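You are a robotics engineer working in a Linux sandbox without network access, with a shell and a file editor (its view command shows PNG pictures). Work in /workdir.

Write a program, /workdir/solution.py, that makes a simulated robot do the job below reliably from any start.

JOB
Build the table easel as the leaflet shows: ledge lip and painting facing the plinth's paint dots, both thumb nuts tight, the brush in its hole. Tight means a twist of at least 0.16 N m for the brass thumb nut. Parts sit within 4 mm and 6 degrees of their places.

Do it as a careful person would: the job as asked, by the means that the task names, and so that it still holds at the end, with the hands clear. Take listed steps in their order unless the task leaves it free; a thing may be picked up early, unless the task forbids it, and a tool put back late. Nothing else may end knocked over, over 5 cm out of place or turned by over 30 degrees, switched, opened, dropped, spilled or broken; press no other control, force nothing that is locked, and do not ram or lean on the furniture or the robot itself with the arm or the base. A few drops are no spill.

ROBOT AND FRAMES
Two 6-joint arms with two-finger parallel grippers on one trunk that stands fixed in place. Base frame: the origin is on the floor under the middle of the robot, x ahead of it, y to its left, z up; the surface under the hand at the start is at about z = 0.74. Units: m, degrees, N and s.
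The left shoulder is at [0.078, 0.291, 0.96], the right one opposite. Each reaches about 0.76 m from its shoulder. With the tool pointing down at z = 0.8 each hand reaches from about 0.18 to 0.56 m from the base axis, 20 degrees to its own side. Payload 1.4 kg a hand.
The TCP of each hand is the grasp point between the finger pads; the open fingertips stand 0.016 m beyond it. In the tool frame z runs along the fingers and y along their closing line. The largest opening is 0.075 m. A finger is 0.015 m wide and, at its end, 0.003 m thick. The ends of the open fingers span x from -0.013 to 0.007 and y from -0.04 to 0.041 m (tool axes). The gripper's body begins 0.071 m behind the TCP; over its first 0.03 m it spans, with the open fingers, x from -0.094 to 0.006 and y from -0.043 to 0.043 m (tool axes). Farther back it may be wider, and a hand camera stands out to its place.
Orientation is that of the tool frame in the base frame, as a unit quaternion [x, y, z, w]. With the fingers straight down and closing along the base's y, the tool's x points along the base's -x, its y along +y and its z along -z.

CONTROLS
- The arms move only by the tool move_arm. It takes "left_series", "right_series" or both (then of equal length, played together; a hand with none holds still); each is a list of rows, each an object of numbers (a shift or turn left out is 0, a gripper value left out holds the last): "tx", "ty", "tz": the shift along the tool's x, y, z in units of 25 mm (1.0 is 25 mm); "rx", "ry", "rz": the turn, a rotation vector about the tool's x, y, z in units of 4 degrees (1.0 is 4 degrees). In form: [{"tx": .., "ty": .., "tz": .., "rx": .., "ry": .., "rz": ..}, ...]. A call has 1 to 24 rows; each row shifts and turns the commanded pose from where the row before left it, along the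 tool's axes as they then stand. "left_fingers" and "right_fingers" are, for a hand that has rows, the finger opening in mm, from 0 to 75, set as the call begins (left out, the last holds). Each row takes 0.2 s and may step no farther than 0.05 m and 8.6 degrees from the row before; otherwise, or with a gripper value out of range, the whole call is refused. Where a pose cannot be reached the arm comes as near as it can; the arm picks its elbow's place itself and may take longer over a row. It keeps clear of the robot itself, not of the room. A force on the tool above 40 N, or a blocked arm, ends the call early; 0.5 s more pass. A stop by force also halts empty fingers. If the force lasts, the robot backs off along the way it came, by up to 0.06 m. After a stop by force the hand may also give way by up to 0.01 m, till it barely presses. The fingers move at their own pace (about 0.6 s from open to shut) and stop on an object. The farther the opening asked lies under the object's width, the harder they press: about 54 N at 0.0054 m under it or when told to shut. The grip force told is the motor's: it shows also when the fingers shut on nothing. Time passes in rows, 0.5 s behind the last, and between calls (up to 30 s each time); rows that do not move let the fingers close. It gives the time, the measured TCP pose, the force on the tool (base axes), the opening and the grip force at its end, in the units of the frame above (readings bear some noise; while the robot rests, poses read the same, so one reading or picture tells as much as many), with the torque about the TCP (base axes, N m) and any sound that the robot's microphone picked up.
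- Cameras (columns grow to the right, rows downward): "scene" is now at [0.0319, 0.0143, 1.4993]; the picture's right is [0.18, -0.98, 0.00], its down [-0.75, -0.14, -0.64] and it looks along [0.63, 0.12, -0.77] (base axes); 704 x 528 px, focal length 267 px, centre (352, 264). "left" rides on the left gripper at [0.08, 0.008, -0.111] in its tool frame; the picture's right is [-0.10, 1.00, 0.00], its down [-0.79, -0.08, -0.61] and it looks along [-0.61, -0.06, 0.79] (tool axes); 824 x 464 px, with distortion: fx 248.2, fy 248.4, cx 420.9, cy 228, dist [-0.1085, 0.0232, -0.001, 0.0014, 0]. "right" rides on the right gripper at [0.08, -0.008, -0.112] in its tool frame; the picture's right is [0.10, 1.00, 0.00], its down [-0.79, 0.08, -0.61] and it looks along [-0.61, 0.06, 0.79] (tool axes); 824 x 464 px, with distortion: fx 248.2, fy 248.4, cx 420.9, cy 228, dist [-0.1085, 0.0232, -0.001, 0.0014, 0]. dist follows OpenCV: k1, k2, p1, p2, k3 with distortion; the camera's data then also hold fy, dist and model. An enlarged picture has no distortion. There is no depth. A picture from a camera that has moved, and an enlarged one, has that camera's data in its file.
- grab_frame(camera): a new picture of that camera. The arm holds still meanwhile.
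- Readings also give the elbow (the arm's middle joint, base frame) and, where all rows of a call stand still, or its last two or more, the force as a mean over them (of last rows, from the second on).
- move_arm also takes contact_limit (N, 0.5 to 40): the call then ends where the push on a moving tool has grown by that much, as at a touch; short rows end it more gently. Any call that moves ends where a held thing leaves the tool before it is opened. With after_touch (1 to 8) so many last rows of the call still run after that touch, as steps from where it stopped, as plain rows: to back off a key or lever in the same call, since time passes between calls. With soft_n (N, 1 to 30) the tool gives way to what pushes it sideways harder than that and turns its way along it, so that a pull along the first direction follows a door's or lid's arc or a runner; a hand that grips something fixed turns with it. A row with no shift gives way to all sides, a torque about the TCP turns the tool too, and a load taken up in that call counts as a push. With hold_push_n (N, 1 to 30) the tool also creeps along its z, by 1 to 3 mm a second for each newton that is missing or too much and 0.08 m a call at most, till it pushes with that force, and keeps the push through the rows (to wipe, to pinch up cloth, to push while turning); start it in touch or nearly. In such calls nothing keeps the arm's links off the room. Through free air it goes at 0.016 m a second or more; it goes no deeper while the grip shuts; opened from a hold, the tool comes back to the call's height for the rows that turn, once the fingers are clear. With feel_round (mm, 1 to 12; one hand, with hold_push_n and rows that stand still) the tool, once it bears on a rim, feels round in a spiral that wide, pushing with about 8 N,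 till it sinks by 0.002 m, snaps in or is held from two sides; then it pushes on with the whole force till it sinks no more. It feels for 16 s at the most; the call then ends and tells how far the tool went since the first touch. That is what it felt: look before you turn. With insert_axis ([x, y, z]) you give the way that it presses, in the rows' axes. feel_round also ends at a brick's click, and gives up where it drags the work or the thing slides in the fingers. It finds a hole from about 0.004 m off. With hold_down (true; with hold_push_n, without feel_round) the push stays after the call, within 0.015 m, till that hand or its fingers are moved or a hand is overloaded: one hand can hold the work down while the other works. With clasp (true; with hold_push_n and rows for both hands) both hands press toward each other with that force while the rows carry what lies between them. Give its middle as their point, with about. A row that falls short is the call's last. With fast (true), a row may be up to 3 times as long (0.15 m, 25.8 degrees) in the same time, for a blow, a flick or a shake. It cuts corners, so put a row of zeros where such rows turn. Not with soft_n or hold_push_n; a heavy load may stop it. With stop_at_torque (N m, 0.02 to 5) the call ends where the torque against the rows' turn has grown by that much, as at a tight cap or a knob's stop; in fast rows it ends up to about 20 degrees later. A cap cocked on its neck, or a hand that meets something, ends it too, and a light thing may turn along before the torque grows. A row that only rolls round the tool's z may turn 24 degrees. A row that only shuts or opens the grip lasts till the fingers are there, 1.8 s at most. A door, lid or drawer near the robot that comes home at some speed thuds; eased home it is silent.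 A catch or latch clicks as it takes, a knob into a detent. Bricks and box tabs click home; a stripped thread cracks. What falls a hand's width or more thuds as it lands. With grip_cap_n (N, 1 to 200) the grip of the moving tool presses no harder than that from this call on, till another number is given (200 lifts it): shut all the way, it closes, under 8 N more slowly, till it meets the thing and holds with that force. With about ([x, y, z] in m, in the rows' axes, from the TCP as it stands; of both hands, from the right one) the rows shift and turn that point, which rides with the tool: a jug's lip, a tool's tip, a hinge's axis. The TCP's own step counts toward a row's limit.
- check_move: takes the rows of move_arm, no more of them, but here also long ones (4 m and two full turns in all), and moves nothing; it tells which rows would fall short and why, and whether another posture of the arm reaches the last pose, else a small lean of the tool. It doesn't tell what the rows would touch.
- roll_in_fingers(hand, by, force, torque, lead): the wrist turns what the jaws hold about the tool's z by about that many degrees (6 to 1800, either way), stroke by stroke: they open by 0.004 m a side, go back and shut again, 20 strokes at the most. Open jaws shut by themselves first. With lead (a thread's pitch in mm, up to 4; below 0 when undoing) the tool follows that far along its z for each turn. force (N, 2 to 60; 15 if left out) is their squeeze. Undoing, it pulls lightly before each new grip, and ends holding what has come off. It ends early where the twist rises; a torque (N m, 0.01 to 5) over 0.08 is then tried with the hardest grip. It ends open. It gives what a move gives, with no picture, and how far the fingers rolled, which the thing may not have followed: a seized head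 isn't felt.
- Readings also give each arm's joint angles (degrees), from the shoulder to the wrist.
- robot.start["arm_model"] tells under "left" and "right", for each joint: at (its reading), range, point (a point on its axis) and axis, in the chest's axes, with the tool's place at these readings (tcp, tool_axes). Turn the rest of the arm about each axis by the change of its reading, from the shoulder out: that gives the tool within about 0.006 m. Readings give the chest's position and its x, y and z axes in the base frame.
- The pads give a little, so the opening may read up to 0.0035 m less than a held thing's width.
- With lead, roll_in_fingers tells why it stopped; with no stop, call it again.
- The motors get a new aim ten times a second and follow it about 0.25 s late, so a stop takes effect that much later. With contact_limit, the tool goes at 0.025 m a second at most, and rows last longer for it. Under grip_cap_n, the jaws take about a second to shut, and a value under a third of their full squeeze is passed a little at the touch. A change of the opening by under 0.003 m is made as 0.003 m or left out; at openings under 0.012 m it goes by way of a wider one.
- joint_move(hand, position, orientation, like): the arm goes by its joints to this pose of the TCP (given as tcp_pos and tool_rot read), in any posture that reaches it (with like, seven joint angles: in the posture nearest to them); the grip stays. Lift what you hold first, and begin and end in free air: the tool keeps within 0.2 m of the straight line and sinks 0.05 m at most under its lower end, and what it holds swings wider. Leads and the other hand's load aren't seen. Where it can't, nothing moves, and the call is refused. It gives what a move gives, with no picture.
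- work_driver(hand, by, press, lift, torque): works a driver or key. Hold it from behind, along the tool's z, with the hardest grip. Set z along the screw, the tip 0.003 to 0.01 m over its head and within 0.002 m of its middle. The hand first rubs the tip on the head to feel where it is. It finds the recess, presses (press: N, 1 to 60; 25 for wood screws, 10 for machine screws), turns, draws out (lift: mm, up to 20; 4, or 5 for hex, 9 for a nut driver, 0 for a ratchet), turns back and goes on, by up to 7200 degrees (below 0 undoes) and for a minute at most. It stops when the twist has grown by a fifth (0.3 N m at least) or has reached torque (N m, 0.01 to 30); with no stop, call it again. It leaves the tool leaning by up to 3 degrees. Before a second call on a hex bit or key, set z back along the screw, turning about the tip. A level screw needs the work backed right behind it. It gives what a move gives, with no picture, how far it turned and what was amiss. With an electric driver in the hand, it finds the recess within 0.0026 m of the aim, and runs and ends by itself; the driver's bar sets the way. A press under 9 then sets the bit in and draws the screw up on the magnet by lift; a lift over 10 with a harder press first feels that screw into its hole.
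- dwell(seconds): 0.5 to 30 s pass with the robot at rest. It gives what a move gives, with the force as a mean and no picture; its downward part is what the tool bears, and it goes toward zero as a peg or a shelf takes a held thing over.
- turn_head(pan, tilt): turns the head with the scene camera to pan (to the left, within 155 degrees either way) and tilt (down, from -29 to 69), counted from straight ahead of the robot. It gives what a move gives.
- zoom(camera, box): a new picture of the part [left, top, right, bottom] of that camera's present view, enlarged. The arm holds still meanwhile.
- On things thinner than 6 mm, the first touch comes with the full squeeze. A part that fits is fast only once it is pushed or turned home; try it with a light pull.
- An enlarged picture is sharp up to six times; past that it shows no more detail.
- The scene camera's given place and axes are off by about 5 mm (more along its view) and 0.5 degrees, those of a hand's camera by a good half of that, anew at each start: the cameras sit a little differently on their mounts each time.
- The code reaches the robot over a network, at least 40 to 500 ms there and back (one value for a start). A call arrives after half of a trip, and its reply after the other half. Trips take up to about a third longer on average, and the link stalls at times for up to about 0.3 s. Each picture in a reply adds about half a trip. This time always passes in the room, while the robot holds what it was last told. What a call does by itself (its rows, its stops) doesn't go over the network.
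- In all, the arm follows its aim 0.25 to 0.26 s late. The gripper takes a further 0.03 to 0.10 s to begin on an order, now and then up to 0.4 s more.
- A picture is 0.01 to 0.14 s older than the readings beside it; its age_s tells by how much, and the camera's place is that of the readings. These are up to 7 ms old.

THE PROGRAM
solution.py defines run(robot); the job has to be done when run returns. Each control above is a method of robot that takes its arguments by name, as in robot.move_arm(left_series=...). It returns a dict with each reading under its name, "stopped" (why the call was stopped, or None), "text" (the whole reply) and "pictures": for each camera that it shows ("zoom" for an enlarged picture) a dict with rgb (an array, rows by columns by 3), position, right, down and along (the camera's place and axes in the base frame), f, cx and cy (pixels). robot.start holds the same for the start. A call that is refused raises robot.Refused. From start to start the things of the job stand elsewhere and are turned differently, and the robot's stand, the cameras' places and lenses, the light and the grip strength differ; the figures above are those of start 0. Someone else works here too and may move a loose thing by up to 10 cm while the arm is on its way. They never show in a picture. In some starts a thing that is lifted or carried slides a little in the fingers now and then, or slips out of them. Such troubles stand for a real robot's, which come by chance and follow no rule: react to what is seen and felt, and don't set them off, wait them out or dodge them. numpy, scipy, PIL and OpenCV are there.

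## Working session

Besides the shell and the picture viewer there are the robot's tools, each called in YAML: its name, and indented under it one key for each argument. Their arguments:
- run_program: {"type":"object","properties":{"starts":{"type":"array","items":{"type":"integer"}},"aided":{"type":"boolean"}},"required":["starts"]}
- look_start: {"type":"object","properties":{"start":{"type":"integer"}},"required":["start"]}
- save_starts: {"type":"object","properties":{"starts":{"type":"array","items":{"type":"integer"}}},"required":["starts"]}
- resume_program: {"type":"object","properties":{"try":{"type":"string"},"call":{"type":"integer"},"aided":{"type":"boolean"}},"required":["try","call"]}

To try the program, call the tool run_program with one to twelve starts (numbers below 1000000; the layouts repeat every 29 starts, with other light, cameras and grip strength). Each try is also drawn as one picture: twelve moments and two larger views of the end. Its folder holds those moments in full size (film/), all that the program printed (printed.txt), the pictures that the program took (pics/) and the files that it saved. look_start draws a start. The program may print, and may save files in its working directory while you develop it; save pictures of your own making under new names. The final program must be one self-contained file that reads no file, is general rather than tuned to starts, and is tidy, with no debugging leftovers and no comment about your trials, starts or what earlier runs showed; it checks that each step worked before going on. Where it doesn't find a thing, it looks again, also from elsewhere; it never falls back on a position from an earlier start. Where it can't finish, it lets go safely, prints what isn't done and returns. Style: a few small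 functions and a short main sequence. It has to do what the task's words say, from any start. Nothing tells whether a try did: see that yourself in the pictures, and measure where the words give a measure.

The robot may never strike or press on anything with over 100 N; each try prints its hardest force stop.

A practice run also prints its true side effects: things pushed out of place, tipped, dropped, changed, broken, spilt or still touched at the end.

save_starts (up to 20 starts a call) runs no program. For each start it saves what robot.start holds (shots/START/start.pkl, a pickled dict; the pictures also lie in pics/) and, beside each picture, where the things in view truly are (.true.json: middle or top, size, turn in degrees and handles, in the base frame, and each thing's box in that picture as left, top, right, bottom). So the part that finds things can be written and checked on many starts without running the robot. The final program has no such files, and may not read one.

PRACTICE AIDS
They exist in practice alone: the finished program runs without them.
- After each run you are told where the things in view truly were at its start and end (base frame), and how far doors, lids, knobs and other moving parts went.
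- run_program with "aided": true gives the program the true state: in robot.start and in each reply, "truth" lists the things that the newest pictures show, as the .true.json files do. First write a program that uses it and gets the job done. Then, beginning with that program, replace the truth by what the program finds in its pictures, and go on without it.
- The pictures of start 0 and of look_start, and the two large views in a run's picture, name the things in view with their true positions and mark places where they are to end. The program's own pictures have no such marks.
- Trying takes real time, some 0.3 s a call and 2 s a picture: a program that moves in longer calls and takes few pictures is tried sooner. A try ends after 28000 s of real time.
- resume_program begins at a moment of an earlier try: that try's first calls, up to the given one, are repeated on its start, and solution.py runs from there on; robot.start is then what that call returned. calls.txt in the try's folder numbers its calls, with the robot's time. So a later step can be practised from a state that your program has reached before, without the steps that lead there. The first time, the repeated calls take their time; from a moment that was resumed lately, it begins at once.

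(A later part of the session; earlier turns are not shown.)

```bash
cd /workdir; cat src/g_bench.py src/h_skills.py
```

```text
# ---------------------------------------------------------------- looking

PARTS = ['canvas', 'brush', 'clamp bar', 'ledge', 'rail', 'upright', 'upright', 'spacer', 'spacer', 'nut', 'nut']
PARK = {'left': shift(280, 480, 1120) @ pointing(35, 65)[0], 'right': shift(300, -360, 1120) @ pointing(-10, 65)[0]}
NUDGED = np.array([1.0, 1.0, 0, 0, 0, 0.4])
WHOLE_TABLE = (480, 50)


def flat(T, height):
    return shift(T[0, 3], T[1, 3], height) @ turn('z', yaw(T))


class Bench:
    """The robot, the things before it, and the ways of looking at them."""

    def __init__(self, robot):
        self.robot, self.arms = robot, [Arm(robot, 'left'), Arm(robot, 'right')]
        self.lenses = {name: Lens(picture) for name, picture in robot.start['pictures'].items()}
        self.head = Thing('scene').put(camera_pose(robot.start['pictures']['scene']), [5, 5, 8, 0.5, 0.5, 0.5])
        self.plinth, self.room, self.parts = Thing('plinth'), Thing('room'), [Thing(kind) for kind in PARTS]
        self.things = [self.plinth, Thing('deck').put(UP, np.zeros(6))] + self.parts

    def other(self, arm):
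        return self.arms[arm is self.arms[0]]

    def bodies(self, *but):
        """The shapes and poses of all that is known, but for the given things and arms."""
        things = [(t.shape, t.pose()) for t in self.things if t.known and t not in but]
        return things + [body for arm in self.arms if arm not in but for body in arm.bodies(arm.q)]

    def screens(self, thing):
        """What may hide the thing from a camera, each with a margin."""
        return [(shape, T, 12 if shape in LINKS else 1 if shape in SHAPES.values() else 2.5)
                for shape, T in self.bodies(thing) if shape is not SHAPES['room']]

    def look(self, camera, *things, points=None):
        """A new picture, enlarged to show the things or the points."""
        if things:
            points = np.vstack([apply(thing.pose(), thing.shape.points) for thing in things])
        if points is None:
            picture = self.robot.grab_frame(camera=camera.kind)['pictures'][camera.kind]
        else:
            box = self.lenses[camera.kind].box(apply(inv(camera.pose()), points))
            picture = self.robot.zoom(camera=camera.kind, box=box)['pictures']['zoom']
        return View(picture, camera)

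    def observe(self, thing, view, enough=0.5, tries=2):
        """Corrects the belief by where the thing shows in the view. Only the plinth calibrates the robot.
        Gives the score of the sighting, or 0."""
        robot = np.concatenate([self.head.slots] + [np.r_[arm.slots[:18], arm.camera.slots] for arm in self.arms])
        expected, H = belief.predict(view.camera, thing)
        doubt, screens, best = H @ belief.P @ H.T + spread([0.3] * 6), self.screens(thing), (0,)
        for _ in range(tries):
            best = max(best, sighting(view, thing, expected, doubt, screens), key=lambda seen: seen[0])
            if best[0] > enough + 0.25:
                break
        fixed = [] if thing is self.plinth else robot
        return best[0] * (best[0] > enough and belief.update(view.camera, thing, *best[1:], fixed))

    def see(self, thing, camera):
        return self.observe(thing, self.look(camera, thing))

    def go(self, arm, q):
        arm.travel(route(arm, q, self.bodies(arm, arm.held)), 24 if arm.held else 36)

    def park(self, *arms):
        for arm in arms:
            q = arm.solve(PARK[arm.name])[0]
            if abs(q - arm.q).max() > 8:
                self.go(arm, q)

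    def tiles(self):
        return [self.look(self.head, points=box((170, 790), (y - 240, y + 240), [TABLE + 20]))
                for y in (-340, -80, 180, 460)]

    def reconsider(self, thing, view, enough):
        """Searches afresh around the thing's place. Tells whether it matches well enough there in some pose."""
        reach = norm(thing.shape.high - thing.shape.low) / 2 + 20
        return search(thing, [view], thing.pose()[:3, 3], reach, self.screens(thing), enough) > enough

    def find(self, thing, views, middle=WHOLE_TABLE, reach=620):
        """Searches the views for the thing, and makes sure of each likely place by an enlarged picture."""
        screens = self.screens(thing)
        for _ in range(3):
            score = search(thing, views, middle, reach, screens, 0.5)
            if score <= 0.5:
                break
            around = apply(thing.pose(), thing.shape.corners)[:, None] + box((-20, 20), (-20, 20), [0])
            if self.reconsider(thing, self.look(views[0].camera, points=around.reshape(-1, 3)), 0.62) or score > 0.78:
                return True
            screens.append((thing.shape, thing.pose(), 1))
            thing.lose()
        return False

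    def lookouts(self, last):
        """Ever more pictures, each with the middle and reach of what it shows: near the last place first."""
        for arm in self.arms:
            if norm(arm.pose()[:3, 3] - last) < 130 and not arm.held:
                yield [self.look(arm.camera)], last, 130
        self.park(*self.arms)
        yield [self.look(self.head, points=box((-150, 150), (-150, 150), [0]) + [*last[:2], TABLE + 20])], last, 170
        yield self.tiles(), WHOLE_TABLE, 620
        regions = box((360, 600), self.plinth.pose()[1, 3] + np.array([-440, -220, 0, 220, 440]), [TABLE + 18])
        for middle in sorted(regions, key=lambda middle: norm(middle - last)):
            arm = self.arms[int(middle[1] < 0)]
            self.park(self.other(arm))
            if not arm.held and self.watch(arm, middle + box(*[np.linspace(-110, 110, 5)] * 2, [0]), steep=0.95):
                yield [self.look(arm.camera)], middle, 200

    def locate(self, thing):
        """Looks for a thing that is not where it was thought to be."""
        for views, middle, reach in self.lookouts(thing.pose()[:3, 3]):
            if self.find(thing, views, middle, reach):
                return thing
        raise Trouble(f'the {thing.kind} was not found')

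    def mind_plinth(self):
        """Checks where the plinth stands, since it is loose on the table."""
        self.plinth.loosen(NUDGED)
        if not self.see(self.plinth, self.head):
            self.park(*self.arms)
            self.plinth.loosen(6 * NUDGED)
            if not self.see(self.plinth, self.head):
                self.locate(self.plinth)

    def mind_board(self, camera, angle):
        """Checks how far the canvas has turned its board, by about that angle, and the parts that lie on it."""
        for board in [t for t in self.things if t.kind == 'bar board']:
            before = board.pose()
            board.put(before @ turn('z', angle), [4, 4, 0, 0, 0, abs(angle)])
            for eye in (camera, self.head):
                self.observe(board, self.look(eye), 0.5, 5)
            for thing in self.parts:
                below = apply(inv(before) @ flat(thing.pose(), TABLE + 4), np.zeros((1, 3)))
                if not thing.parent and board.shape.distance(below) < 0:
                    thing.base = board.pose() @ inv(before) @ thing.base

    def survey(self):
        """Finds the plinth, the parts and what else stands on the table."""
        self.park(*self.arms)
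        views = self.tiles()
        if not self.find(self.plinth, views):
            self.locate(self.plinth)
        self.plinth.put(flat(self.plinth.pose(), TABLE + 26), [20, 20, 0, 0, 0, 3])
        self.see(self.plinth, self.head)
        self.things.append(self.room.put(flat(self.plinth.pose(), TABLE), np.zeros(6)))
        belief.table_front = self.plinth.pose()[0, 3] - 235
        whole, (canvas, brush, *others) = self.look(self.head), self.parts
        self.find(canvas, views)
        self.find(brush, views)
        for kind, anchor, sigma in (('bar board', canvas, (4, 4, 2)), ('upright board', brush, (4, 4, 5)),
                                    ('leaflet', self.plinth, (25, 40, 8))):
            if anchor.known:
                T = flat(anchor.pose(), TABLE) @ shift(295 * (kind == 'leaflet'))
                T[:3, :3] = (anchor if anchor is canvas else self.plinth).pose()[:3, :3]
                self.things.append(Thing(kind).put(flat(T, TABLE), [*sigma[:2], 0, 0, 0, sigma[2]]))
                self.observe(self.things[-1], whole, 0.45, 4)
        for thing in others:
            self.find(thing, views)

    def viewpoints(self, arm, points, bodies):
        """Joint angles from which the hand's camera faces the points, its place there, and the share of them it sees."""
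        azimuth, slope, far, roll, up, aside = rng.uniform([0, 105, 170, 0, 14, -25], [360, 170, 420, 360, 28, 25], (5000, 6)).T
        cameras = (shift(*points.mean(0)) @ turn('z', azimuth) @ turn('y', slope) @ shift(z=-far)
                   @ turn('z', roll) @ turn('x', -up) @ turn('y', aside))
        q, room = arm.solve(cameras @ inv(arm.mount))
        usable = np.flatnonzero(room > 8)[:300]
        usable = usable[clearance(arm.bodies(q[usable]), bodies, 50.0) > 45]
        q, cameras, lens = q[usable], cameras[usable], self.lenses[arm.name]
        pixels = lens.pixels(apply(inv(cameras), points))
        seen = lens.holds(pixels, 10) & (pixels[..., 1] < 0.42 * lens.size[1])
        for shape, T in bodies:
            for i, point in enumerate(apply(inv(T), points)):
                seen[:, i] &= ~shape.hides(point, apply(inv(T), cameras[:, :3, 3]), 8 * (shape in LINKS))
        return q, cameras[:, :3, 3], seen.mean(1)

    def watch(self, arm, points, across=None, coming=(), steep=0.6):
        """Brings the free hand to where it sees the points, if possible across the line of sight of another eye.
        It keeps away from bodies that are still coming."""
        q, eyes, share = self.viewpoints(arm, points, self.bodies(arm) + list(coming))
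        rays = eyes - points.mean(0)
        far = norm(rays, axis=1)
        costs = -3 * share / (share.max(initial=0) + 0.01) + far / 500 + abs(q - arm.q).max(1) / 300 + abs(rays[:, 2] / far - steep)
        if across is not None:
            other = across - points.mean(0)
            costs += 1.5 * (rays @ other / far / norm(other)) ** 2
        for joints in q[np.argsort(costs)[:8]]:
            with contextlib.suppress(NoWay):
                self.go(arm, joints)
                return True
        return False

    def calibrate(self, arm):
        """Learns the arm's errors from pictures of the plinth, taken in postures far apart from each other."""
        self.mind_plinth()
        arm.forget()
        arm.fingers(75)
        q, _, share = self.viewpoints(arm, apply(self.plinth.pose(), level(square(0, 0, 50, 85), 3)), self.bodies(arm))
        q = q[(share >= min(np.median(share), 0.75)) & (q[:, 2] > 60)]
        chosen = list(q[np.argsort(abs(q[:, 5]))[:1]])
        while len(chosen) < min(8, len(q)):
            chosen.append(q[norm((q[:, None] - chosen) * [1, 1, 1, 1, 1, 0.4], axis=-1).min(1).argmax()])
        good = 0
        for joints in sorted(chosen, key=lambda joints: joints[5]):
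            with contextlib.suppress(NoWay):
                self.go(arm, joints)
                self.robot.dwell(seconds=3 if good < 2 else 0.5)
                good += self.observe(self.plinth, self.look(arm.camera), 0.55, 10) > 0
        self.park(arm)
        if good < 4 or not self.see(self.plinth, self.head):
            raise Trouble(f'the {arm.name} hand could not be calibrated')


# ---------------------------------------------------------------- taking up and setting down

IN_HAND = np.array([1.5, 0.4, 1.5, 0.8, 1.5, 0.8])  # how a part may lie when it is gripped, in the tool's axes
SLID = np.array([5, 0.3, 5, 0.6, 7, 0.6])  # and how it may slide in the fingers later
WORK_X = 365.0  # the plinth is drawn this near, to bring the whole easel within reach


def room_for(shape, way, margin):
    low, high = np.sort(apply(way, shape.corners), 0)[[0, -1]] + [[-margin], [margin]]
    return Shape(12).solid(box((low[0], high[0]), (low[1], high[1]), (3, 60)))


class Handler(Bench):
    def choose(self, thing, seat=None, T=None):
        """The cost, arm and grasp that are best for taking the thing from where it lies, or from T, to a seat."""
        plans, fixed = [], self.bodies(thing, *self.arms)
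        for arm in self.arms:
            costs = pick_costs(arm, thing.kind, thing.pose() if T is None else T, fixed)
            usable = np.flatnonzero(np.isfinite(costs))
            if seat is None:
                costs += GRASPS[thing.kind].undercut
            elif len(usable):
                held = GRASPS[thing.kind].held[usable]
                costs[usable] += place_costs(arm, thing.kind, self.plinth.pose() @ seat, held, fixed)[0]
            plans.append((costs.min(), arm, costs.argmin()))
        return min(plans, key=lambda plan: plan[0])

    def pick(self, thing, seat=None, doubting=True):
        """Takes the thing up, if possible in a way that suits the seat. Gives the arm that holds it."""
        cost, arm, grasp = self.choose(thing, seat)
        if np.isinf(cost):
            cost, arm, grasp = self.choose(thing)
        if np.isinf(cost):
            self.make_room(thing)
            return self.pick(thing, seat)
        grasps = GRASPS[thing.kind]
        self.park(self.other(arm))
        arm.fingers(grasps.opening)
        self.go(arm, arm.joints(backed_off(thing.pose() @ grasps.taken[grasp])))
        thing.loosen(2 * NUDGED)
        for distance in (20, 0):
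            view = self.look(arm.camera, thing)
            score = self.observe(thing, view)
            if doubting and score < 0.72 and self.reconsider(thing, view, max(score + 0.08, 0.66)):
                return self.pick(thing, seat, False)
            if not score:
                thing.lose()
                self.locate(thing)
                raise Trouble(f'the {thing.kind} was not where it had been')
            tool = backed_off(thing.pose() @ grasps.taken[grasp], distance)
            arm.line(tool, 8)
        arm.settle(tool, 2, [1, 1, 1])
        arm.fingers(0, 10.0 if grasps.skew[grasp] else 200.0)
        if not -4 < arm.width() - grasps.width < 4 + abs(grasps.skew[grasp]) / 2:
            arm.fingers(grasps.opening)
            thing.lose()
            raise Trouble(f'the {thing.kind} was not gripped')
        lying = inv(arm.pose()) @ thing.pose() @ grasps.taken[grasp]
        arm.held = thing.put(arm.pose() @ shift(lying[0, 3], 0, lying[2, 3]) @ inv(grasps.held[grasp]), IN_HAND, arm)
        lifted = shift(z=35) @ arm.pose()
        if grasps.skew[grasp]:
            with contextlib.suppress(Trouble):
                arm.line(shift(z=-12) @ lifted, 6)
            arm.fingers(0)
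        arm.line(lifted, 6)
        self.check_grip(arm)
        if thing.kind == 'canvas' and grasps.skew[grasp]:
            self.mind_board(arm.camera, grasps.skew[grasp] / 2)
        return arm

    def make_room(self, thing):
        """Moves away the loose part that keeps the hands from the thing."""
        for other in self.parts:
            if other.known and other.seat is None and 0 < norm((other.pose() - thing.pose())[:3, 3]) < 200:
                other.known = False
                helps = np.isfinite(self.choose(thing)[0])
                other.known = True
                if helps and np.isfinite(self.choose(other)[0]):
                    return self.set_down(self.pick(other), keep_free=[(room_for(thing.shape, UP, 70), thing.pose())])
        self.fetch(thing)

    def fetch(self, thing):
        """Hooks the shut fingertips behind a thing that cannot be gripped where it lies, and draws it away."""
        def hooks(way):
            corners = apply(thing.pose(), thing.shape.corners)
            tip = corners.mean(0) + way * (((corners - corners.mean(0)) @ way).max() + 10)
            return shift(*tip[:2], corners[:, 2].min() + min(7, np.ptp(corners[:, 2]) / 3)) @ postures @ shift(z=-16)

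        fixed, plans = self.bodies(thing, *self.arms), []
        postures = products(pointing(ALL_ROUND, range(0, 66, 8)), turn('z', [0, 90, -90, 110, -110]))
        for arm, way in itertools.product(self.arms, turn('z', np.arange(-90, 91, 22.5))[:, :3, 0]):
            lane = shift(*np.outer(-way, np.arange(10, 71, 10))) @ shift(z=4) @ thing.pose()
            pull = 10 * np.cumprod(clearance([(thing.shape, lane)], fixed, 2.0) > 0).sum()
            if pull >= 30:
                tools, far = hooks(way), norm(apply(inv(arm.shoulder) @ lane[0], np.zeros((1, 3))))
                costs = strain(arm, [shift(z=35) @ tools, tools, shift(*-pull * way) @ tools], 0, fixed,
                               abs(postures[:, :3, 1] @ way) > 0.7 * abs(postures[:, :3, 0] @ way))
                plans.append((costs.min() + far / 5 - pull / 30, arm, way, pull, costs.argmin()))
        cost, arm, way, pull, best = min(plans, key=lambda plan: plan[0], default=[np.inf] * 5)
        if np.isfinite(cost):
            self.park(self.other(arm))
            arm.fingers(0)
            self.go(arm, arm.joints(shift(z=35) @ hooks(way)[best]))
            self.see(thing, arm.camera)
            arm.settle(hooks(way)[best], 3, [1, 1, 1])
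            arm.line(shift(*-pull * way) @ hooks(way)[best], 5)
            arm.line(shift(*5 * way) @ shift(z=45) @ arm.pose())
        thing.lose()
        raise Trouble(f'the {thing.kind} was out of reach')

    def holds(self, arm):
        return arm.held is not None and arm.grips(GRASPS[arm.held.kind].width)

    def check_grip(self, arm):
        """Looks at how the part lies in the fingers, and feels whether it is still there."""
        if not self.holds(arm):
            raise Trouble(f'the {arm.held.kind} slipped out of the fingers')
        view = self.look(arm.camera, arm.held)
        for size in (0.2, 1, 2):
            arm.held.loosen(size * SLID)
            if self.observe(arm.held, view):
                break

    def release(self, arm):
        thing = arm.held
        arm.relax()
        arm.fingers(GRASPS[thing.kind].width + 14)
        arm.held = None
        return thing.put(thing.pose(), [2, 2, 2, 1, 1, 3])

    def withdraw(self, arm):
        """Draws the empty hand back by the freest way."""
        T = arm.pose()
        ways = np.array([backed_off(T, 50), T @ shift(z=-50), shift(z=50) @ T])
        stages = [T @ twist(part * untwist(inv(T) @ ways)) for part in (0.4, 0.7, 1)]
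        solved = [arm.solve(stage) for stage in stages]
        merit = sum(clearance(arm.bodies(q), self.bodies(arm), 6.0) + np.minimum(room, 0) * 3 for q, room in solved)
        q, room = arm.solve(between(T, ways[merit.argmax()], 8))
        if room[0] > -2:
            with contextlib.suppress(NoWay):
                arm.follow(q[np.cumprod(room > -2, dtype=bool)], 8)

    def free_spots(self, thing, fixed):
        """Poses in which the thing would lie on the table or on a board, with room around it."""
        way = RESTS[thing.kind][0][0]
        low, high = np.sort(apply(way, thing.shape.corners), 0)[[0, -1]]
        x, y, angle = rng.uniform([200, -450, 0], [600, 650, 360], (4000, 3)).T
        spots = shift(x, y, TABLE + rng.choice([0, 8], len(x))) @ turn('z', angle)
        below = apply(spots, box((low[0] - 8, high[0] + 8), (low[1] - 8, high[1] + 8), [-3]))
        borne = np.any([(shape.distance(apply(inv(T), below)) < 0).all(1) for shape, T in fixed], 0)
        spots = spots[borne & (below[..., 0].min(1) > belief.table_front + 15)]
        return spots[clearance([(room_for(thing.shape, way, 18), spots)], fixed, 2.0) > 0] @ shift(z=-low[2]) @ way

    def set_down(self, arm, seat=None, keep_free=()):
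        """Lays the held part on a free spot, if possible one from which it can be taken to its seat."""
        thing, fixed = arm.held, self.bodies(arm.held, *self.arms)
        spots = self.free_spots(thing, fixed + list(keep_free))
        if thing.kind == 'brush':
            fingers = inv(thing.own())[:3, 2]
            spots = spots @ turn('z', -90 - np.degrees(np.arctan2(fingers[1], fingers[0])))
        tools = spots @ inv(thing.own())
        gaps = np.maximum(0, 1.5 + apply(spots, thing.shape.corners)[..., 2].min(1)
                          - apply(tools, hand_shape(GRASPS[thing.kind].width).corners)[..., 2].min(1))
        tools = shift(z=gaps) @ tools
        costs = strain(arm, [tools, backed_off(tools), shift(z=35) @ tools], GRASPS[thing.kind].width + 14, fixed)
        costs += norm(spots[:, :2, 3] - [WORK_X, self.plinth.pose()[1, 3]], axis=1) / 100
        seat, later = FITTINGS[thing.kind].seats[0] if seat is None else seat, {}
        for i in np.argsort(costs)[:min(25, np.isfinite(costs).sum())]:
            later[i] = min(self.choose(thing, seat, spots[i])[0], 20 + self.choose(thing, None, spots[i])[0])
            if later[i] < 3 + len(later) / 2:
                break
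        if not later:
            raise Trouble(f'there is no room to set the {thing.kind} down')
        best = min(later, key=later.get)
        spot = spots[best]
        self.park(self.other(arm))
        self.go(arm, arm.joints(shift(z=35) @ tools[best]))
        self.check_grip(arm)
        arm.line(shift(z=gaps[best] - 4) @ spot @ inv(thing.own()), 4)
        self.release(arm).put(shift(*thing.pose()[:2, 3] - spot[:2, 3]) @ spot, [2, 2, 2, 1, 1, 3])
        self.withdraw(arm)

    def recover(self):
        """Frees the hands after a step that did not work."""
        for arm in self.arms:
            if self.holds(arm):
                self.mind_plinth()
                self.set_down(arm)
            elif arm.held:
                self.release(arm).lose()
            elif 5 < arm.width() < 35 and arm.reply[arm.name + '_grip_force'] > 3:
                arm.fingers(arm.opening + 14)
            if clearance(arm.bodies(arm.q[None]), self.bodies(arm))[0] < 12:
                self.withdraw(arm)
```

```bash
cd /workdir; cat src/i_fit.py src/j_job.py; cat src/z_debug.py; cat dev/build.sh dev/tidy.sh
```

```text
# ---------------------------------------------------------------- fitting a part

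class Fitter(Handler):
    takers, rim = (), 0  # the fitted things that the part in hand is to go into or over, and the height where it meets them

    def waggle(self, thing, degrees):
        """Allows for the play of the uprights in the plinth, with which the whole easel sways."""
        if thing is self.plinth:
            return thing.loosen(degrees * NUDGED)
        foot = inv(shift(*thing.seat[:2, 3], -10)) @ thing.base
        sways = untwist(inv(foot) @ np.array([turn('x', degrees), turn('y', degrees)]) @ foot)
        belief.fade(thing.slots, 1, sways.T @ sways)
        thing.loosen(degrees * np.array([0.7, 0.7, 0.3, 0.3 + (thing.kind != 'upright'), 0.3, 0.7]))

    def meet(self, thing, seat, kind):
        """Takes the things of this kind as those that the part is to meet next."""
        self.takers = [t for t in self.things if t.kind == kind
                       and (t is self.plinth or t.seat is not None and abs(t.seat[1, 3] - seat[1, 3]) < 100)]
        self.rim = seat[2, 3] + thing.shape.low[2] + FITTINGS[thing.kind].mouths[kind]
        for taker in self.takers:
            if taker.parent:
                self.waggle(taker.put(self.plinth.pose() @ taker.seat, [0.7, 0.7, 0.7, 0.3, 0.3, 0.5], self.plinth), 1)

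    def goal(self, seat):
        """The seat in the base frame, moved to where the things that take the part are seen to stand."""
        ends = [(t, np.array([[POST_X, y, self.rim]])) for t in self.takers for y in (-POST_Y, POST_Y)
                if t.parent and max(abs(y - t.seat[1, 3]), abs(y - seat[1, 3])) < 100]
        if ends:
            moved = np.vstack([apply(t.own() @ inv(t.seat), end) - end for t, end in ends])
            seat = shift(*moved.mean(0)[:2]) @ seat @ turn('z', np.degrees((moved[0, 0] - moved[-1, 0]) / (2 * POST_Y)))
        return self.plinth.pose() @ seat

    def off(self, thing, seat):
        """How far the thing's foot lies off where it would be on its seat."""
        return ((thing.pose() - self.goal(seat)) @ shift(z=thing.shape.low[2]))[:3, 3]

    def inspect(self, thing, seat):
        """Looks at the thing and at what takes it, with every camera that has it in view. Gives the scores."""
        foot = apply(thing.pose(), thing.shape.points[thing.shape.points[:, 2] < thing.shape.low[2] + 50])
        around, views = np.vstack([foot + [0, 0, -25], foot + [30, 30, 0], foot - [30, 30, 0]]), []
        for camera in [arm.camera for arm in sorted(self.arms, key=lambda arm: arm.held is None)] + [self.head]:
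            lens, T = self.lenses[camera.kind], inv(camera.pose()) @ thing.pose()
            if sight_test(lens, camera, thing.shape, self.screens(thing))(T, thing.shape.points).mean() > 0.12:
                whole = [apply(thing.pose(), thing.shape.points)] * (thing.parent is camera.parent)
                views.append(self.look(camera, points=np.vstack([around] + whole)))
        for taker in self.takers:
            for degrees in (0.3, 1.2):
                self.waggle(taker, degrees)
                if sum(self.observe(taker, view) for view in views):
                    break
        for size in (0.06, 1) if thing.seat is None else [0]:
            thing.loosen(size * SLID)
            scores = np.array([self.observe(thing, view) for view in views])
            if (scores > 0).sum() >= min(len(views), 2):
                break
        return scores

    def line_up(self, arm, seat, height, within=1):
        """Brings the held part to rest at a height above its seat, till it is seen to be right over it."""
        thing = arm.held
        for _ in range(3):
            tool = shift(z=height) @ self.goal(seat) @ inv(thing.own())
            if norm((tool - arm.pose())[:3, 3]) > 5:
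                arm.line(shift(z=4) @ tool, 8)
            arm.settle(tool, 0.9 * within, tip=thing.own() @ shift(z=thing.shape.low[2]))
            self.inspect(thing, seat)
            if norm(self.off(thing, seat)[:2]) < within:
                break

    def carry(self, arm, seat, lowest):
        """Brings the held part over its seat, and the other hand's camera beside it."""
        thing, fitting = arm.held, FITTINGS[arm.held.kind]
        above, low = (shift(z=z) @ self.goal(seat) @ inv(thing.own()) for z in (fitting.depth + 15, lowest))
        self.go(arm, arm.joints(above))
        self.check_grip(arm)
        foot = apply(thing.pose(), some(thing.shape.points[thing.shape.points[:, 2] < thing.shape.low[2] + 3], 8))
        sides = apply(thing.pose(), 1.04 * some(thing.shape.points[thing.shape.points[:, 2] < thing.shape.low[2] + 40], 24))
        self.watch(self.other(arm), np.vstack([foot - [0, 0, 5], foot - [0, 0, 12], sides]), arm.camera.pose()[:3, 3],
                   arm.bodies(arm.joints(low)) * (fitting.depth > 40))

    def press(self, arm, seat, height, force=0, sway=0):
        """Lowers the held part toward a height above its seat, pushing and circling. Gives the height it is at."""
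        thing, now = arm.held, self.off(arm.held, seat)[2]
        part = np.linspace(0, 1, 13 if sway else int(abs(now - height) / 3) + 3)[1:]
        x, y = sway * abs(np.sin(np.pi * part)) ** 0.5 * [np.cos(4 * np.pi * part), np.sin(4 * np.pi * part)]
        poses = shift(x, y, now + part * (height - now)) @ self.goal(seat)
        arm.trace(arm.joints(poses @ inv(thing.own())), (0, 0, -force), thing.own() @ shift(z=thing.shape.low[2]))
        return self.off(thing, seat)[2]

    def rub(self, arm, seat, height, reach):
        """Rubs the held part lightly on the rim that it rests on, in a widening spiral."""
        thing, part = arm.held, np.linspace(0, 1, 23)
        radius = (reach + 2 * part - 1) * np.minimum(1, 12 * np.minimum(part, 1 - part))
        poses = shift(radius * np.cos(20 * part), radius * np.sin(20 * part), height) @ self.goal(seat)
        poses = poses @ turn('z', radius / 8 * np.sin(31 * part))
        arm.trace(arm.joints(poses @ inv(thing.own())), (0, 0, -1.2), thing.own() @ shift(z=thing.shape.low[2]))

    def enter(self, arm, seat, mouth, free):
        """Gets the held part past a rim. If it hangs free, it is first lined up by sight."""
        thing, inside, dip, depth = arm.held, max(mouth - 6, 2.5), max(mouth - 10, -2), FITTINGS[arm.held.kind].depth
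        for again, reach in enumerate((4, 4, 5, 6, 4, 8)):
            if free:
                if depth > mouth + 10 and again % 2 == 0:
                    self.line_up(arm, seat, depth + 9, 2.5)
                self.line_up(arm, seat, mouth + 5)
            elif again:
                self.press(arm, seat, mouth + 7)
            height = self.press(arm, seat, dip)
            if height > inside - 2:
                self.rub(arm, seat, height, reach)
                self.press(arm, seat, dip)
            self.inspect(thing, seat)
            *aside, height = self.off(thing, seat)
            if height < inside and norm(aside) < 4:
                return
        raise Trouble(f'the {thing.kind} does not go in')

    def lower(self, arm, seat, height):
        """Slides the held part down to a height above its seat, shaking it where it binds."""
        now, stalls = self.off(arm.held, seat)[2], 0
        while now > height + 2 + stalls:
            aim = max(now - (8 if stalls else 15), height - 2)
            before, now = now, self.press(arm, seat, aim, 2 * stalls, 2 * (stalls > 0))
            stalls = stalls + 1 if now > before - 4 else 0
            if stalls > 1 and now < FITTINGS[arm.held.kind].slide / 2:
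                return
            if stalls > 3:
                raise Trouble(f'the {arm.held.kind} binds')

    def confirm(self, arm, thing):
        """Makes sure that the thing is on its seat."""
        self.takers = ()
        for again in range(4):
            if again:
                self.park(self.other(arm))
                self.watch(arm, apply(thing.pose(), some(thing.shape.points, 16)))
                self.waggle(thing, 1)
            seen = np.maximum(self.inspect(thing, thing.seat) - 0.5, 0).sum() > 0.2
            if seen and np.max(apply(thing.own() - thing.seat, thing.shape.corners)[:, 2]) < 3:
                return
        thing.seat = None
        if not seen:
            thing.lose()
        raise Trouble(f'the {thing.kind} is not on its seat')

    def insert(self, arm, seat):
        """Puts the held part on its seat; where the grasp does not allow that, sets it down for a new one."""
        thing, fitting = arm.held, FITTINGS[arm.held.kind]
        cost, turned, lowest = (values[0] for values in place_costs(
            arm, thing.kind, self.plinth.pose() @ seat, inv(thing.own())[None], self.bodies(thing, *self.arms), -2))
        if np.isinf(cost):
            return self.set_down(arm, seat)
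        seat = seat @ turned
        (kind, mouth), *later = fitting.mouths.items()
        self.meet(thing, seat, kind)
        self.carry(arm, seat, lowest)
        self.inspect(thing, seat)
        try:
            self.enter(arm, seat, mouth, True)
            for kind, mouth in later:
                self.meet(thing, seat, kind)
                self.inspect(thing, seat)
                self.lower(arm, seat, mouth + 6)
                self.enter(arm, seat, mouth, False)
            if fitting.slide:
                self.takers = ()
            self.lower(arm, seat, lowest)
        except Trouble:
            if self.holds(arm):
                arm.line(shift(z=fitting.depth + 12 - self.off(thing, seat)[2]) @ arm.pose(), 5)
                raise
        self.release(arm).put(self.goal(seat), [0.5, 0.5, 1, 0.7, 0.7, 1], self.plinth).seat = seat
        self.withdraw(arm)
        self.confirm(arm, thing)


# ---------------------------------------------------------------- the steps of the job

TIGHT = 0.3  # N m beyond the friction of a free nut
NUT_HEIGHT = 178.0


class Builder(Fitter):
    fast = ()  # the nuts that are tight

    def clear_lane(self):
        """Moves parts away that lie where the plinth is to be drawn."""
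        T = self.plinth.pose()
        lane = shift(np.linspace(WORK_X - T[0, 3] - 12, 0, 4)) @ T
        hook = T @ shift(45)
        for thing in [t for t in self.parts if t.known and t.seat is None]:
            ahead = (inv(T) @ thing.pose())[0, 3] < 60
            blocking = clearance([(self.plinth.shape, lane if ahead else hook[None])], [(thing.shape, thing.pose())])
            if blocking.min() < 2 and (ahead or abs(thing.pose()[1, 3] - T[1, 3]) < 70):
                self.set_down(self.pick(thing), keep_free=[(self.plinth.shape, P) for P in [*lane, hook]])

    def draw_plinth(self):
        """Hooks the open fingertips behind the plinth and draws it near."""
        def hook(x):
            edge = shift(x, self.plinth.pose()[1, 3], TABLE + 26) @ shift(70)
            return edge @ pointing(0, tilts) @ shift(-7, 0, 16 / np.cos(np.radians(tilts)) - 16)

        self.mind_plinth()
        if self.plinth.pose()[0, 3] < WORK_X + 18:
            return
        self.clear_lane()
        tilts = np.arange(5.0, 55, 5)
        start, end = hook(self.plinth.pose()[0, 3] + 12), hook(WORK_X)
        fixed = self.bodies(self.plinth, *self.arms)
        costs = np.array([strain(arm, [shift(z=45) @ start, start, end], 75, fixed) + tilts / 15 for arm in self.arms])
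        side, best = np.unravel_index(costs.argmin(), costs.shape)
        if np.isinf(costs.min()):
            raise Trouble('the plinth is out of reach')
        arm = self.arms[side]
        self.park(self.other(arm))
        arm.fingers(75)
        self.go(arm, arm.joints(shift(z=45) @ start[best]))
        if not self.see(self.plinth, arm.camera):
            raise Trouble('the plinth was not where it had been')
        arm.line(hook(self.plinth.pose()[0, 3] + 12)[best], 8)
        before = arm.pose()
        arm.trace(arm.joints(between(before, end[best], 20)), np.outer(np.minimum(np.arange(20) / 4, 1), [-8, 0, -5]))
        self.plinth.put(shift(arm.pose()[0, 3] - before[0, 3] + 12) @ self.plinth.pose(), [8, 8, 0, 0, 0, 5])
        arm.line(shift(15) @ arm.pose())
        arm.line(shift(z=45) @ arm.pose())
        self.see(self.plinth, arm.camera)
        self.park(arm)
        self.mind_plinth()
        if self.plinth.pose()[0, 3] > WORK_X + 18:
            raise Trouble('the plinth did not come near enough')

    def next_part(self, kind):
        """The part and the seat to go on with, paired so that the other seat can be served too."""
        parts = [t for t in self.parts if t.kind == kind]
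        loose = [t if t.known else self.locate(t) for t in parts if t.seat is None]
        seats = [seat for seat in FITTINGS[kind].seats
                 if not any(t.seat is not None and abs(t.seat[1, 3] - seat[1, 3]) < 1 for t in parts)]
        if len(loose) == 1:
            return loose[0], seats[0]
        costs = np.array([[min(self.choose(t, seat)[0], 30) for seat in seats] for t in loose])
        pairs = [(0, 0), (1, 1)] if np.trace(costs) < np.trace(costs[::-1]) else [(0, 1), (1, 0)]
        part, seat = min(pairs, key=lambda pair: costs[pair])
        return loose[part], seats[seat]

    def fit(self, kind, count=1):
        """Fits parts of this kind till so many are on their seats."""
        for _ in range(4):
            if sum(t.kind == kind and t.seat is not None for t in self.parts) >= count:
                return
            thing, seat = self.next_part(kind)
            arm = self.pick(thing, seat)
            self.mind_plinth()
            self.insert(arm, seat)
        raise Trouble(f'no grasp brings the {kind} to its seat')

    def plan_strokes(self, centre):
        """The arm, the tilt and the widest run of falling headings at which a hand can turn a nut."""
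        plans, headings = [], np.arange(270, -271, -7.5)
        for arm, tilt in itertools.product(self.arms, (13, 18, 8)):
            tools = centre @ pointing(headings, tilt) @ shift(z=-11)
            usable = np.isfinite(strain(arm, [shift(z=-7) @ tools, shift(z=12) @ tools], 42, [])).tolist()
            runs = [list(run) for ok, run in itertools.groupby(range(len(headings)), usable.__getitem__) if ok]
            if runs:
                run = max(runs, key=len)
                run = run[max(0, len(run) - 23) // 2:][:23]
                plans.append((len(run) - abs(tilt - 13) / 2, arm, tilt, headings[run]))
        if not plans or max(plan[0] for plan in plans) < 4:
            raise Trouble('the nut is out of reach')
        return max(plans, key=lambda plan: plan[0])[1:]

    def stroke(self, arm, grip, headings, readings):
        """Turns the gripped nut, by small steps once it resists. Notes the torques, and tells whether it is tight."""
        heading = headings[0]
        while heading > headings[-1] + 1:
            free = np.median(readings)
            if min(readings[-2:]) > free + TIGHT:
                return True
            aim = headings[-1] if max(readings[-2:]) < free + 0.09 else heading - 3
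< truncated 13 characters >ath = np.linspace(heading, aim, int((heading - aim) / 7.6) + 3)[1:]
            arm.trace(arm.joints(grip(path)), (0, 0, -1), **{'stop_at_torque': 0.15} if heading - aim > 3 else {})
            stopped = arm.reply['stopped']
            heading = path[abs(arm.joints(grip(path)) - arm.q).max(1).argmin()] if stopped else aim
            readings.append(free + 0.15 if stopped else arm.torque())
        return False

    def tighten(self, nut):
        """Screws the nut down, half a turn at a time, till it is tight."""
        def grip(heading):
            return shift(z=sunk) @ centre @ pointing(heading, tilt) @ shift(z=-11)

        self.mind_plinth()
        centre, sunk = shift(*nut.pose()[:3, 3]) @ shift(z=2.5), 0
        arm, tilt, headings = self.plan_strokes(centre)
        self.park(self.other(arm))
        arm.fingers(44)
        self.go(arm, arm.joints(shift(z=12) @ grip(headings[0])[0]))
        self.see(nut, arm.camera)
        centre = shift(*(nut.pose() + self.plinth.pose() @ nut.seat)[:2, 3] / 2, centre[2, 3])
        arm.line(grip(headings[0])[0], 4)
        readings, tight, floor = [0.06] * 40, False, self.plinth.pose()[2, 3] + NUT_HEIGHT + 2.5 - centre[2, 3]
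        for _ in range(int(3600 / np.ptp(headings))):
            arm.settle(grip(headings[0])[0], 2.5, [1, 1, 1])
            arm.fingers(0)
            gripped = arm.grips(GRASPS['nut'].width)
            tight = gripped and self.stroke(arm, grip, headings, readings)
            arm.relax()
            arm.fingers(44)
            if tight or not gripped:
                break
            sunk = max(sunk - np.ptp(headings) / 360, min(floor, 0))
            arm.trace(arm.joints(grip(headings[::-1])))
        nut.put(shift(z=(floor if tight else sunk) - 2.5) @ centre, [2, 2, 1 if tight else 3, 1, 1, 0], self.plinth)
        self.withdraw(arm)
        self.confirm(arm, nut)
        if not tight:
            raise Trouble('the nut does not become tight')

    def fasten(self, count):
        """Puts the next nut on its stud and tightens it."""
        self.fit('nut', count)
        self.tighten(next(t for t in self.parts if t.kind == 'nut' and t.seat is not None and t not in self.fast))
        self.fast = [t for t in self.parts if t.kind == 'nut' and t.seat is not None]

    def attempt(self, step, *arguments, tries=7):
        for again in range(tries):
            try:
                if again:
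                    self.recover()
                return step(*arguments)
            except (Trouble, self.robot.Refused) as trouble:
                problem = trouble
        raise Trouble(problem)

    def clear_away(self):
        self.park(*self.arms)


def run(robot):
    job = Builder(robot)
    steps = [('finding the parts', job.survey),
             ('calibrating the left arm', job.calibrate, job.arms[0]),
             ('calibrating the right arm', job.calibrate, job.arms[1]),
             ('drawing the plinth near', job.draw_plinth),
             ('first upright', job.fit, 'upright'), ('second upright', job.fit, 'upright', 2),
             ('first spacer', job.fit, 'spacer'), ('second spacer', job.fit, 'spacer', 2),
             ('ledge', job.fit, 'ledge'), ('canvas', job.fit, 'canvas'),
             ('clamp bar', job.fit, 'clamp bar'), ('top rail', job.fit, 'rail'),
             ('first nut', job.fasten, 1), ('second nut', job.fasten, 2),
             ('brush', job.fit, 'brush'), ('moving the hands away', job.clear_away)]
    for number, (name, *step) in enumerate(steps):
        try:
            job.attempt(*step)
        except Trouble as trouble:
            print(f'Stopped: {trouble}. Not done:', ', '.join(step[0] for step in steps[number:]))
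            with contextlib.suppress(Trouble):
                job.attempt(job.recover, tries=2)
                job.attempt(job.clear_away, tries=2)
            return
    print('The easel is built.')

# ======== DEBUG ========
import pickle, time, os, sys, traceback
np.set_printoptions(precision=1, suppress=True, linewidth=200, formatter={'float_kind': lambda v: '%.1f' % v})
LOG = open('log.txt', 'w', buffering=1); ST = dict(calls=0, t=0, pics=0, truth=None, n=0)
def log(*a): print('[%d %.0fs]' % (ST['calls'], ST['t']), *a, file=LOG)
class Spy:
    def __init__(s, r): s.r = r; s.start = r.start; s.Refused = r.Refused
    def __getattr__(s, n):
        def f(**k):
            out = getattr(s.r, n)(**k); ST['calls'] += 1; ST['t'] = out.get('time_s', ST['t'])
            if ST['t'] > ST.get('limit', 2400): raise TimeoutError
            if out.get('pictures'): ST['pic'] = list(out['pictures'].values())[0]; ST['truth'] = out.get('truth')
            odd = {a: b for a, b in out.items() if not a.startswith(('left_', 'right_', 'chest', 'head', 'left joints', 'right joints')) and a not in ('text', 'time_s', 'pictures', 'truth', 'stopped') and n == 'move_arm'}
            if odd or out.get('stopped'): log('   REPLY', n, str(out.get('stopped'))[:90], {a: b for a, b in odd.items() if not a.startswith('stopped')}, [(h, out[h + '_joint angles'], out[h + '_ft_force']) for h in ('left', 'right') if h + '_series' in k and 'torque grew' not in str(out.get('stopped'))])
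            return out
        return f
_vi = View.__init__
def _v(self, picture, camera):
    _vi(self, picture, camera); self.im = picture['rgb'].copy(); ST['pics'] += 1; self.no = ST['pics']; self.pic = picture
View.__init__ = _v
_sg = sighting
def sighting(view, thing, T, cov, bodies):
    out = _sg(view, thing, T, cov, bodies); ST.setdefault('sg', []).append((out, view, T, bodies)); return out
def _draw(view, thing, T, bodies, col):
    e = thing.shape.edges[showing(thing.shape.edges, T)]; e = e[sight_test(view, view.camera, thing.shape, bodies)(T, e[:, 0])]
    for x, y in view.pixels(apply(T, e[:, 0])): cv2.circle(view.im, (int(x * 16), int(y * 16)), 12, col, -1, cv2.LINE_AA, 4)
    cv2.imwrite('v%03d.jpg' % view.no, view.im[..., ::-1])
def _data(view, thing, out, bodies):
    here = inv(view.camera.pose())
    with open('fits.pkl', 'ab') as f: pickle.dump((view.no, thing.kind, view.camera.kind, out, {k: v for k, v in view.pic.items() if k != 'rgb'}, view.camera.parent.q if view.camera.parent else None, thing.parent is not None and thing.parent is view.camera.parent, view.camera.pose(), thing.pose()), f)
_ob = Bench.observe
def _o(self, thing, view, *a, **k):
    ST['sg'] = []; before = thing.pose(); ok = _ob(self, thing, view, *a, **k)
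    out, _, T, bodies = max(ST['sg'], key=lambda s: s[0][0]); d = untwist(inv(T) @ out[1])
    d = np.r_[before[:3, :3] @ d[:3], before[:3, :3] @ d[3:]]
    log('  obs', thing.kind, view.camera.kind, 'v%d' % view.no, 'OK' if ok else 'FAIL', '%.2f' % out[0], d, '->', thing.pose()[:3, 3])
    if not ok: _draw(view, thing, T, bodies, (0, 255, 255))
    _draw(view, thing, out[1], bodies, (255, 0, 255) if ok else (255, 0, 0)); _data(view, thing, out, bodies); return ok
Bench.observe = _o
_se = search
def search(thing, views, centre, reach, bodies, *a, **k):
    ST['sg'] = []; sc = _se(thing, views, centre, reach, bodies, *a, **k)
    log('  search', thing.kind, views[0].camera.kind, 'v%d' % views[0].no, '%.2f' % sc, untwist(thing.pose()) if thing.known else None)
    if thing.known:
        for v in views: _draw(v, thing, inv(v.camera.pose()) @ thing.pose(), bodies, (255, 0, 255))
    return sc
_st = Arm.settle
def _s(self, T, *a, **k):
    c = ST['calls']; r = _st(self, T, *a, **k); log('  settle', ST['calls'] - c, (self.pose() - T)[:3, 3], untwist(inv(T) @ self.pose())[3:], 'droop', self.droop); return r
Arm.settle = _s
_tr = Arm.trace
def _t(self, path, force=(0, 0, 0), *a, **k):
    q0 = self.q
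    try: return _tr(self, path, force, *a, **k)
    finally:
        with open('moves.pkl', 'ab') as f: pickle.dump(dict(call=ST['calls'], t=ST['t'], arm=self.name, q0=q0, path=np.float32(path[-4:]), aim=joint_angles(self.side, self.aim), q=self.q, droop=self.droop, force=np.abs(force).max(), held=self.held and self.held.kind, by=[f.name for f in traceback.extract_stack()[-4:-1]], ft=self.reply[self.name + '_ft_force'], stop=self.reply.get('stopped'), x=belief.x[self.slots]), f)
Arm.trace = _t
_pr = Builder.press
def _p(self, arm, seat, *a, **k):
    r = _pr(self, arm, seat, *a, **k); t = arm.held
    log('  press', np.array(a[:3]), k, '->', self.off(t, seat), untwist(inv(self.goal(seat)) @ t.pose())[3:], arm.reply[arm.name + '_ft_force']); return r
Builder.press = _p
_ru = Builder.rub
def _r(self, arm, seat, *a, **k):
    _ru(self, arm, seat, *a, **k); t = arm.held
    log('  rub', np.array(a), '->', self.off(t, seat), untwist(inv(self.goal(seat)) @ t.pose())[3:], arm.reply[arm.name + '_ft_force'])
Builder.rub = _r
_in = Builder.inspect
def _i(self, t, seat):
    r = _in(self, t, seat); log('  inspect', t.kind, (r > 0).sum(), self.off(t, seat), untwist(inv(self.goal(seat)) @ t.pose())[3:]); return r
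Builder.inspect = _i
def _wrap(cls, name, before=None, after=None):
    f = getattr(cls, name)
    def g(self, *a, **k):
        if before: before(self, *a, **k)
        r = f(self, *a, **k)
        if after: after(self, r, *a, **k)
        return r
    setattr(cls, name, g)
_wrap(Builder, 'choose', after=lambda s, r, t, seat=None, T=None: T is None and log('  choose', t.kind, t.pose()[:3, 3], None if seat is None else seat[1, 3], '%.1f' % r[0], r[1].name, 'tilt %d skew %d' % (180 - lean(GRASPS[t.kind].held[r[2]]), GRASPS[t.kind].skew[r[2]])))
_wrap(Builder, 'pick', after=lambda s, r, t, *a, **k: log('PICKED', t.kind, r.name, 'w %.1f' % r.width(), untwist(inv(t.own()))[:3]))
_wrap(Builder, 'set_down', lambda s, a, *b, **k: ST.update(sd=a.held), lambda s, r, *a, **k: log('SETDOWN', ST['sd'].kind, untwist(ST['sd'].pose())))
_wrap(Builder, 'confirm', after=lambda s, r, a, t: log('SEATED', t.kind, t.own()[:3, 3], untwist(inv(t.seat) @ t.own())))
_wrap(Builder, 'watch', after=lambda s, r, a, *b, **k: log('  watch', a.name, r, a.camera.pose()[:3, 3]))
_wrap(Builder, 'plan_strokes', after=lambda s, r, c: log('STROKES', r[0].name, r[1], r[2][[0, -1]]))
_wrap(Builder, 'stroke', lambda s, a, g, h, rd: ST.update(n=len(rd), e=(a.pose() - g(h[0])[0])[:3, 3]), lambda s, r, a, g, h, rd: log('  stroke', r, ST['e'], (a.pose() - g(h[0])[0])[:3, 3], ' '.join('%.2f' % v for v in rd[ST['n']:])))
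_wrap(Builder, 'calibrate', after=lambda s, r, a: log('CAL', a.name, belief.x[a.slots][:18], s.plinth.pose()[:3, 3]))
_wrap(Builder, 'draw_plinth', after=lambda s, r: log('PLINTH', untwist(s.plinth.pose())))
_at = Builder.attempt
def _a(self, step, *a, **k):
    ST['step'] = ST.get('step', -1) + 1
    if ST['step'] < ST.get('skip', 0): return
    if ST['step'] > ST.get('last', 99): return
    if ST['step']: save(self, 's%d' % ST['step'])
    log('STEP', ST['step'], step.__name__, [x for x in a if not isinstance(x, Arm)], 'cpu %d' % time.process_time())
    return _at(self, step, *a, **k)
Builder.attempt = _a
def _ti(self, *a):
    Exception.__init__(self, *a); log('TROUBLE', *a, [f.name for f in traceback.extract_stack()[-7:-1] if f.name not in ('g', '_a')]); ST.setdefault('troubles', []).append(str(a[0])[:50])
Trouble.__init__ = _ti
def main(robot, state=None, last=99):
    global Builder
    robot = Spy(robot); ST['last'] = last
    if state:
        b = restore(Builder, robot, state); ST['skip'] = int(state.split('/s')[-1].split('.')[0]); Builder = lambda robot: b
    try: _run(robot)
    except TimeoutError: print('TIMEOUT at step', ST['step'])
    except Exception: log(traceback.format_exc()); print('EXC')
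    log('END cpu %d' % time.process_time()); print(len(ST.get('troubles', [])), 'troubles')
_run = run
def save(bench, name):
    th = lambda t: None if t is None else t.name if isinstance(t, Arm) else bench.things.index(t)
    S = dict(x=belief.x, P=belief.P, things=[(t.kind, t.slots, t.base, th(t.parent), {k: v for k, v in vars(t).items() if k not in ('kind', 'slots', 'base', 'parent', 'shape')}) for t in bench.things], head=(bench.head.slots, bench.head.base), lenses={k: vars(v) for k, v in bench.lenses.items()},
             arms=[{**{k: v for k, v in vars(a).items() if k not in ('robot', 'camera', 'held')}, 'cam': (a.camera.slots, a.camera.base), 'held': th(a.held)} for a in bench.arms], calls=ST['calls'],
             extra={k: v for k, v in vars(bench).items() if isinstance(v, (np.ndarray, float, int))}, fast=[th(t) for t in bench.fast])
    pickle.dump(S, open(name + '.state', 'wb')); log('SAVED', name) if name[0] != 's' else 0
def restore(cls, robot, path):
    S = pickle.load(open(path, 'rb')); b = cls.__new__(cls); b.robot = robot; belief.x, belief.P = S['x'], S['P']; ST['calls'] = S['calls']; vars(b).update(S['extra'])
    def mk(kind, slots, base, parent=None):
        t = Thing.__new__(Thing); t.kind, t.shape, t.slots, t.base, t.parent = kind, SHAPES.get(kind), slots, base, parent; t.seat = None; return t
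    b.things = [mk(*t[:3]) for t in S['things']]; b.head = mk('scene', *S['head']); b.arms = []; b.lenses = {}
    for k, v in S['lenses'].items(): b.lenses[k] = Lens.__new__(Lens); vars(b.lenses[k]).update(v)
    for d in S['arms']:
        a = Arm.__new__(Arm); vars(a).update(d); a.robot = robot; a.camera = mk(a.name, *d['cam'], a); a.held = None if d['held'] is None else b.things[d['held']]; b.arms.append(a)
    for t, d in zip(b.things, S['things']): t.parent = None if d[3] is None else b.arms[d[3] == 'right'] if isinstance(d[3], str) else b.things[d[3]]; vars(t).update(d[4])
    b.plinth, b.parts = b.things[0], b.things[2:2 + len(PARTS)]
    b.room = next(t for t in b.things if t.kind == 'room'); belief.table_front = b.room.pose()[0, 3] - 235; b.fast = [b.things[i] for i in S['fast']]
    return b
_tv = Arm.travel
def _drop(self, corners, step):
    dice = ST.setdefault('dice', np.random.default_rng(int(abs(self.robot.start['left_tcp_pos'][1]) * 1e4) + int(self.robot.start['pictures']['scene']['rgb'].sum()) % 1000))
    done = ST.setdefault('drops', [])
    if 'truth' in self.robot.start and self.held and self.held.kind not in done and dice.random() < DROPS.get(self.held.kind, 0):
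        done.append(self.held.kind); path = np.vstack([self.q, corners]); fine = np.vstack([np.linspace(a, b, int(abs(a - b).max()) + 2) for a, b in zip(path, path[1:])])
        n = max(2, int(len(fine) * dice.random())); self.follow(fine[1:n:max(1, n // 12)], step)
        log('DROP', self.held.kind, untwist(self.held.pose())); o = self.opening; self.fingers(min(75, self.width() + 8)); self.robot.dwell(seconds=1)
        if self.held.kind == 'never': self.fingers(0)
        raise Trouble('dropped on purpose')
    return _tv(self, corners, step)
Arm.travel = _drop
DROPS = {'upright': 0.2, 'spacer': 0.25, 'ledge': 0.4, 'clamp bar': 0.45, 'rail': 0.45, 'nut': 0.7, 'brush': 0.6}
#!/bin/bash
cd /workdir/src; cat [a-y]_*.py z_debug.py ${1:+../dev/$1} > ../solution.py; python3 -m py_compile ../solution.py && wc -l ../solution.py
#!/bin/bash
cd /workdir/src; cat [a-y]_*.py > ../solution.py; python3 -m py_compile ../solution.py && wc -l ../solution.py
```

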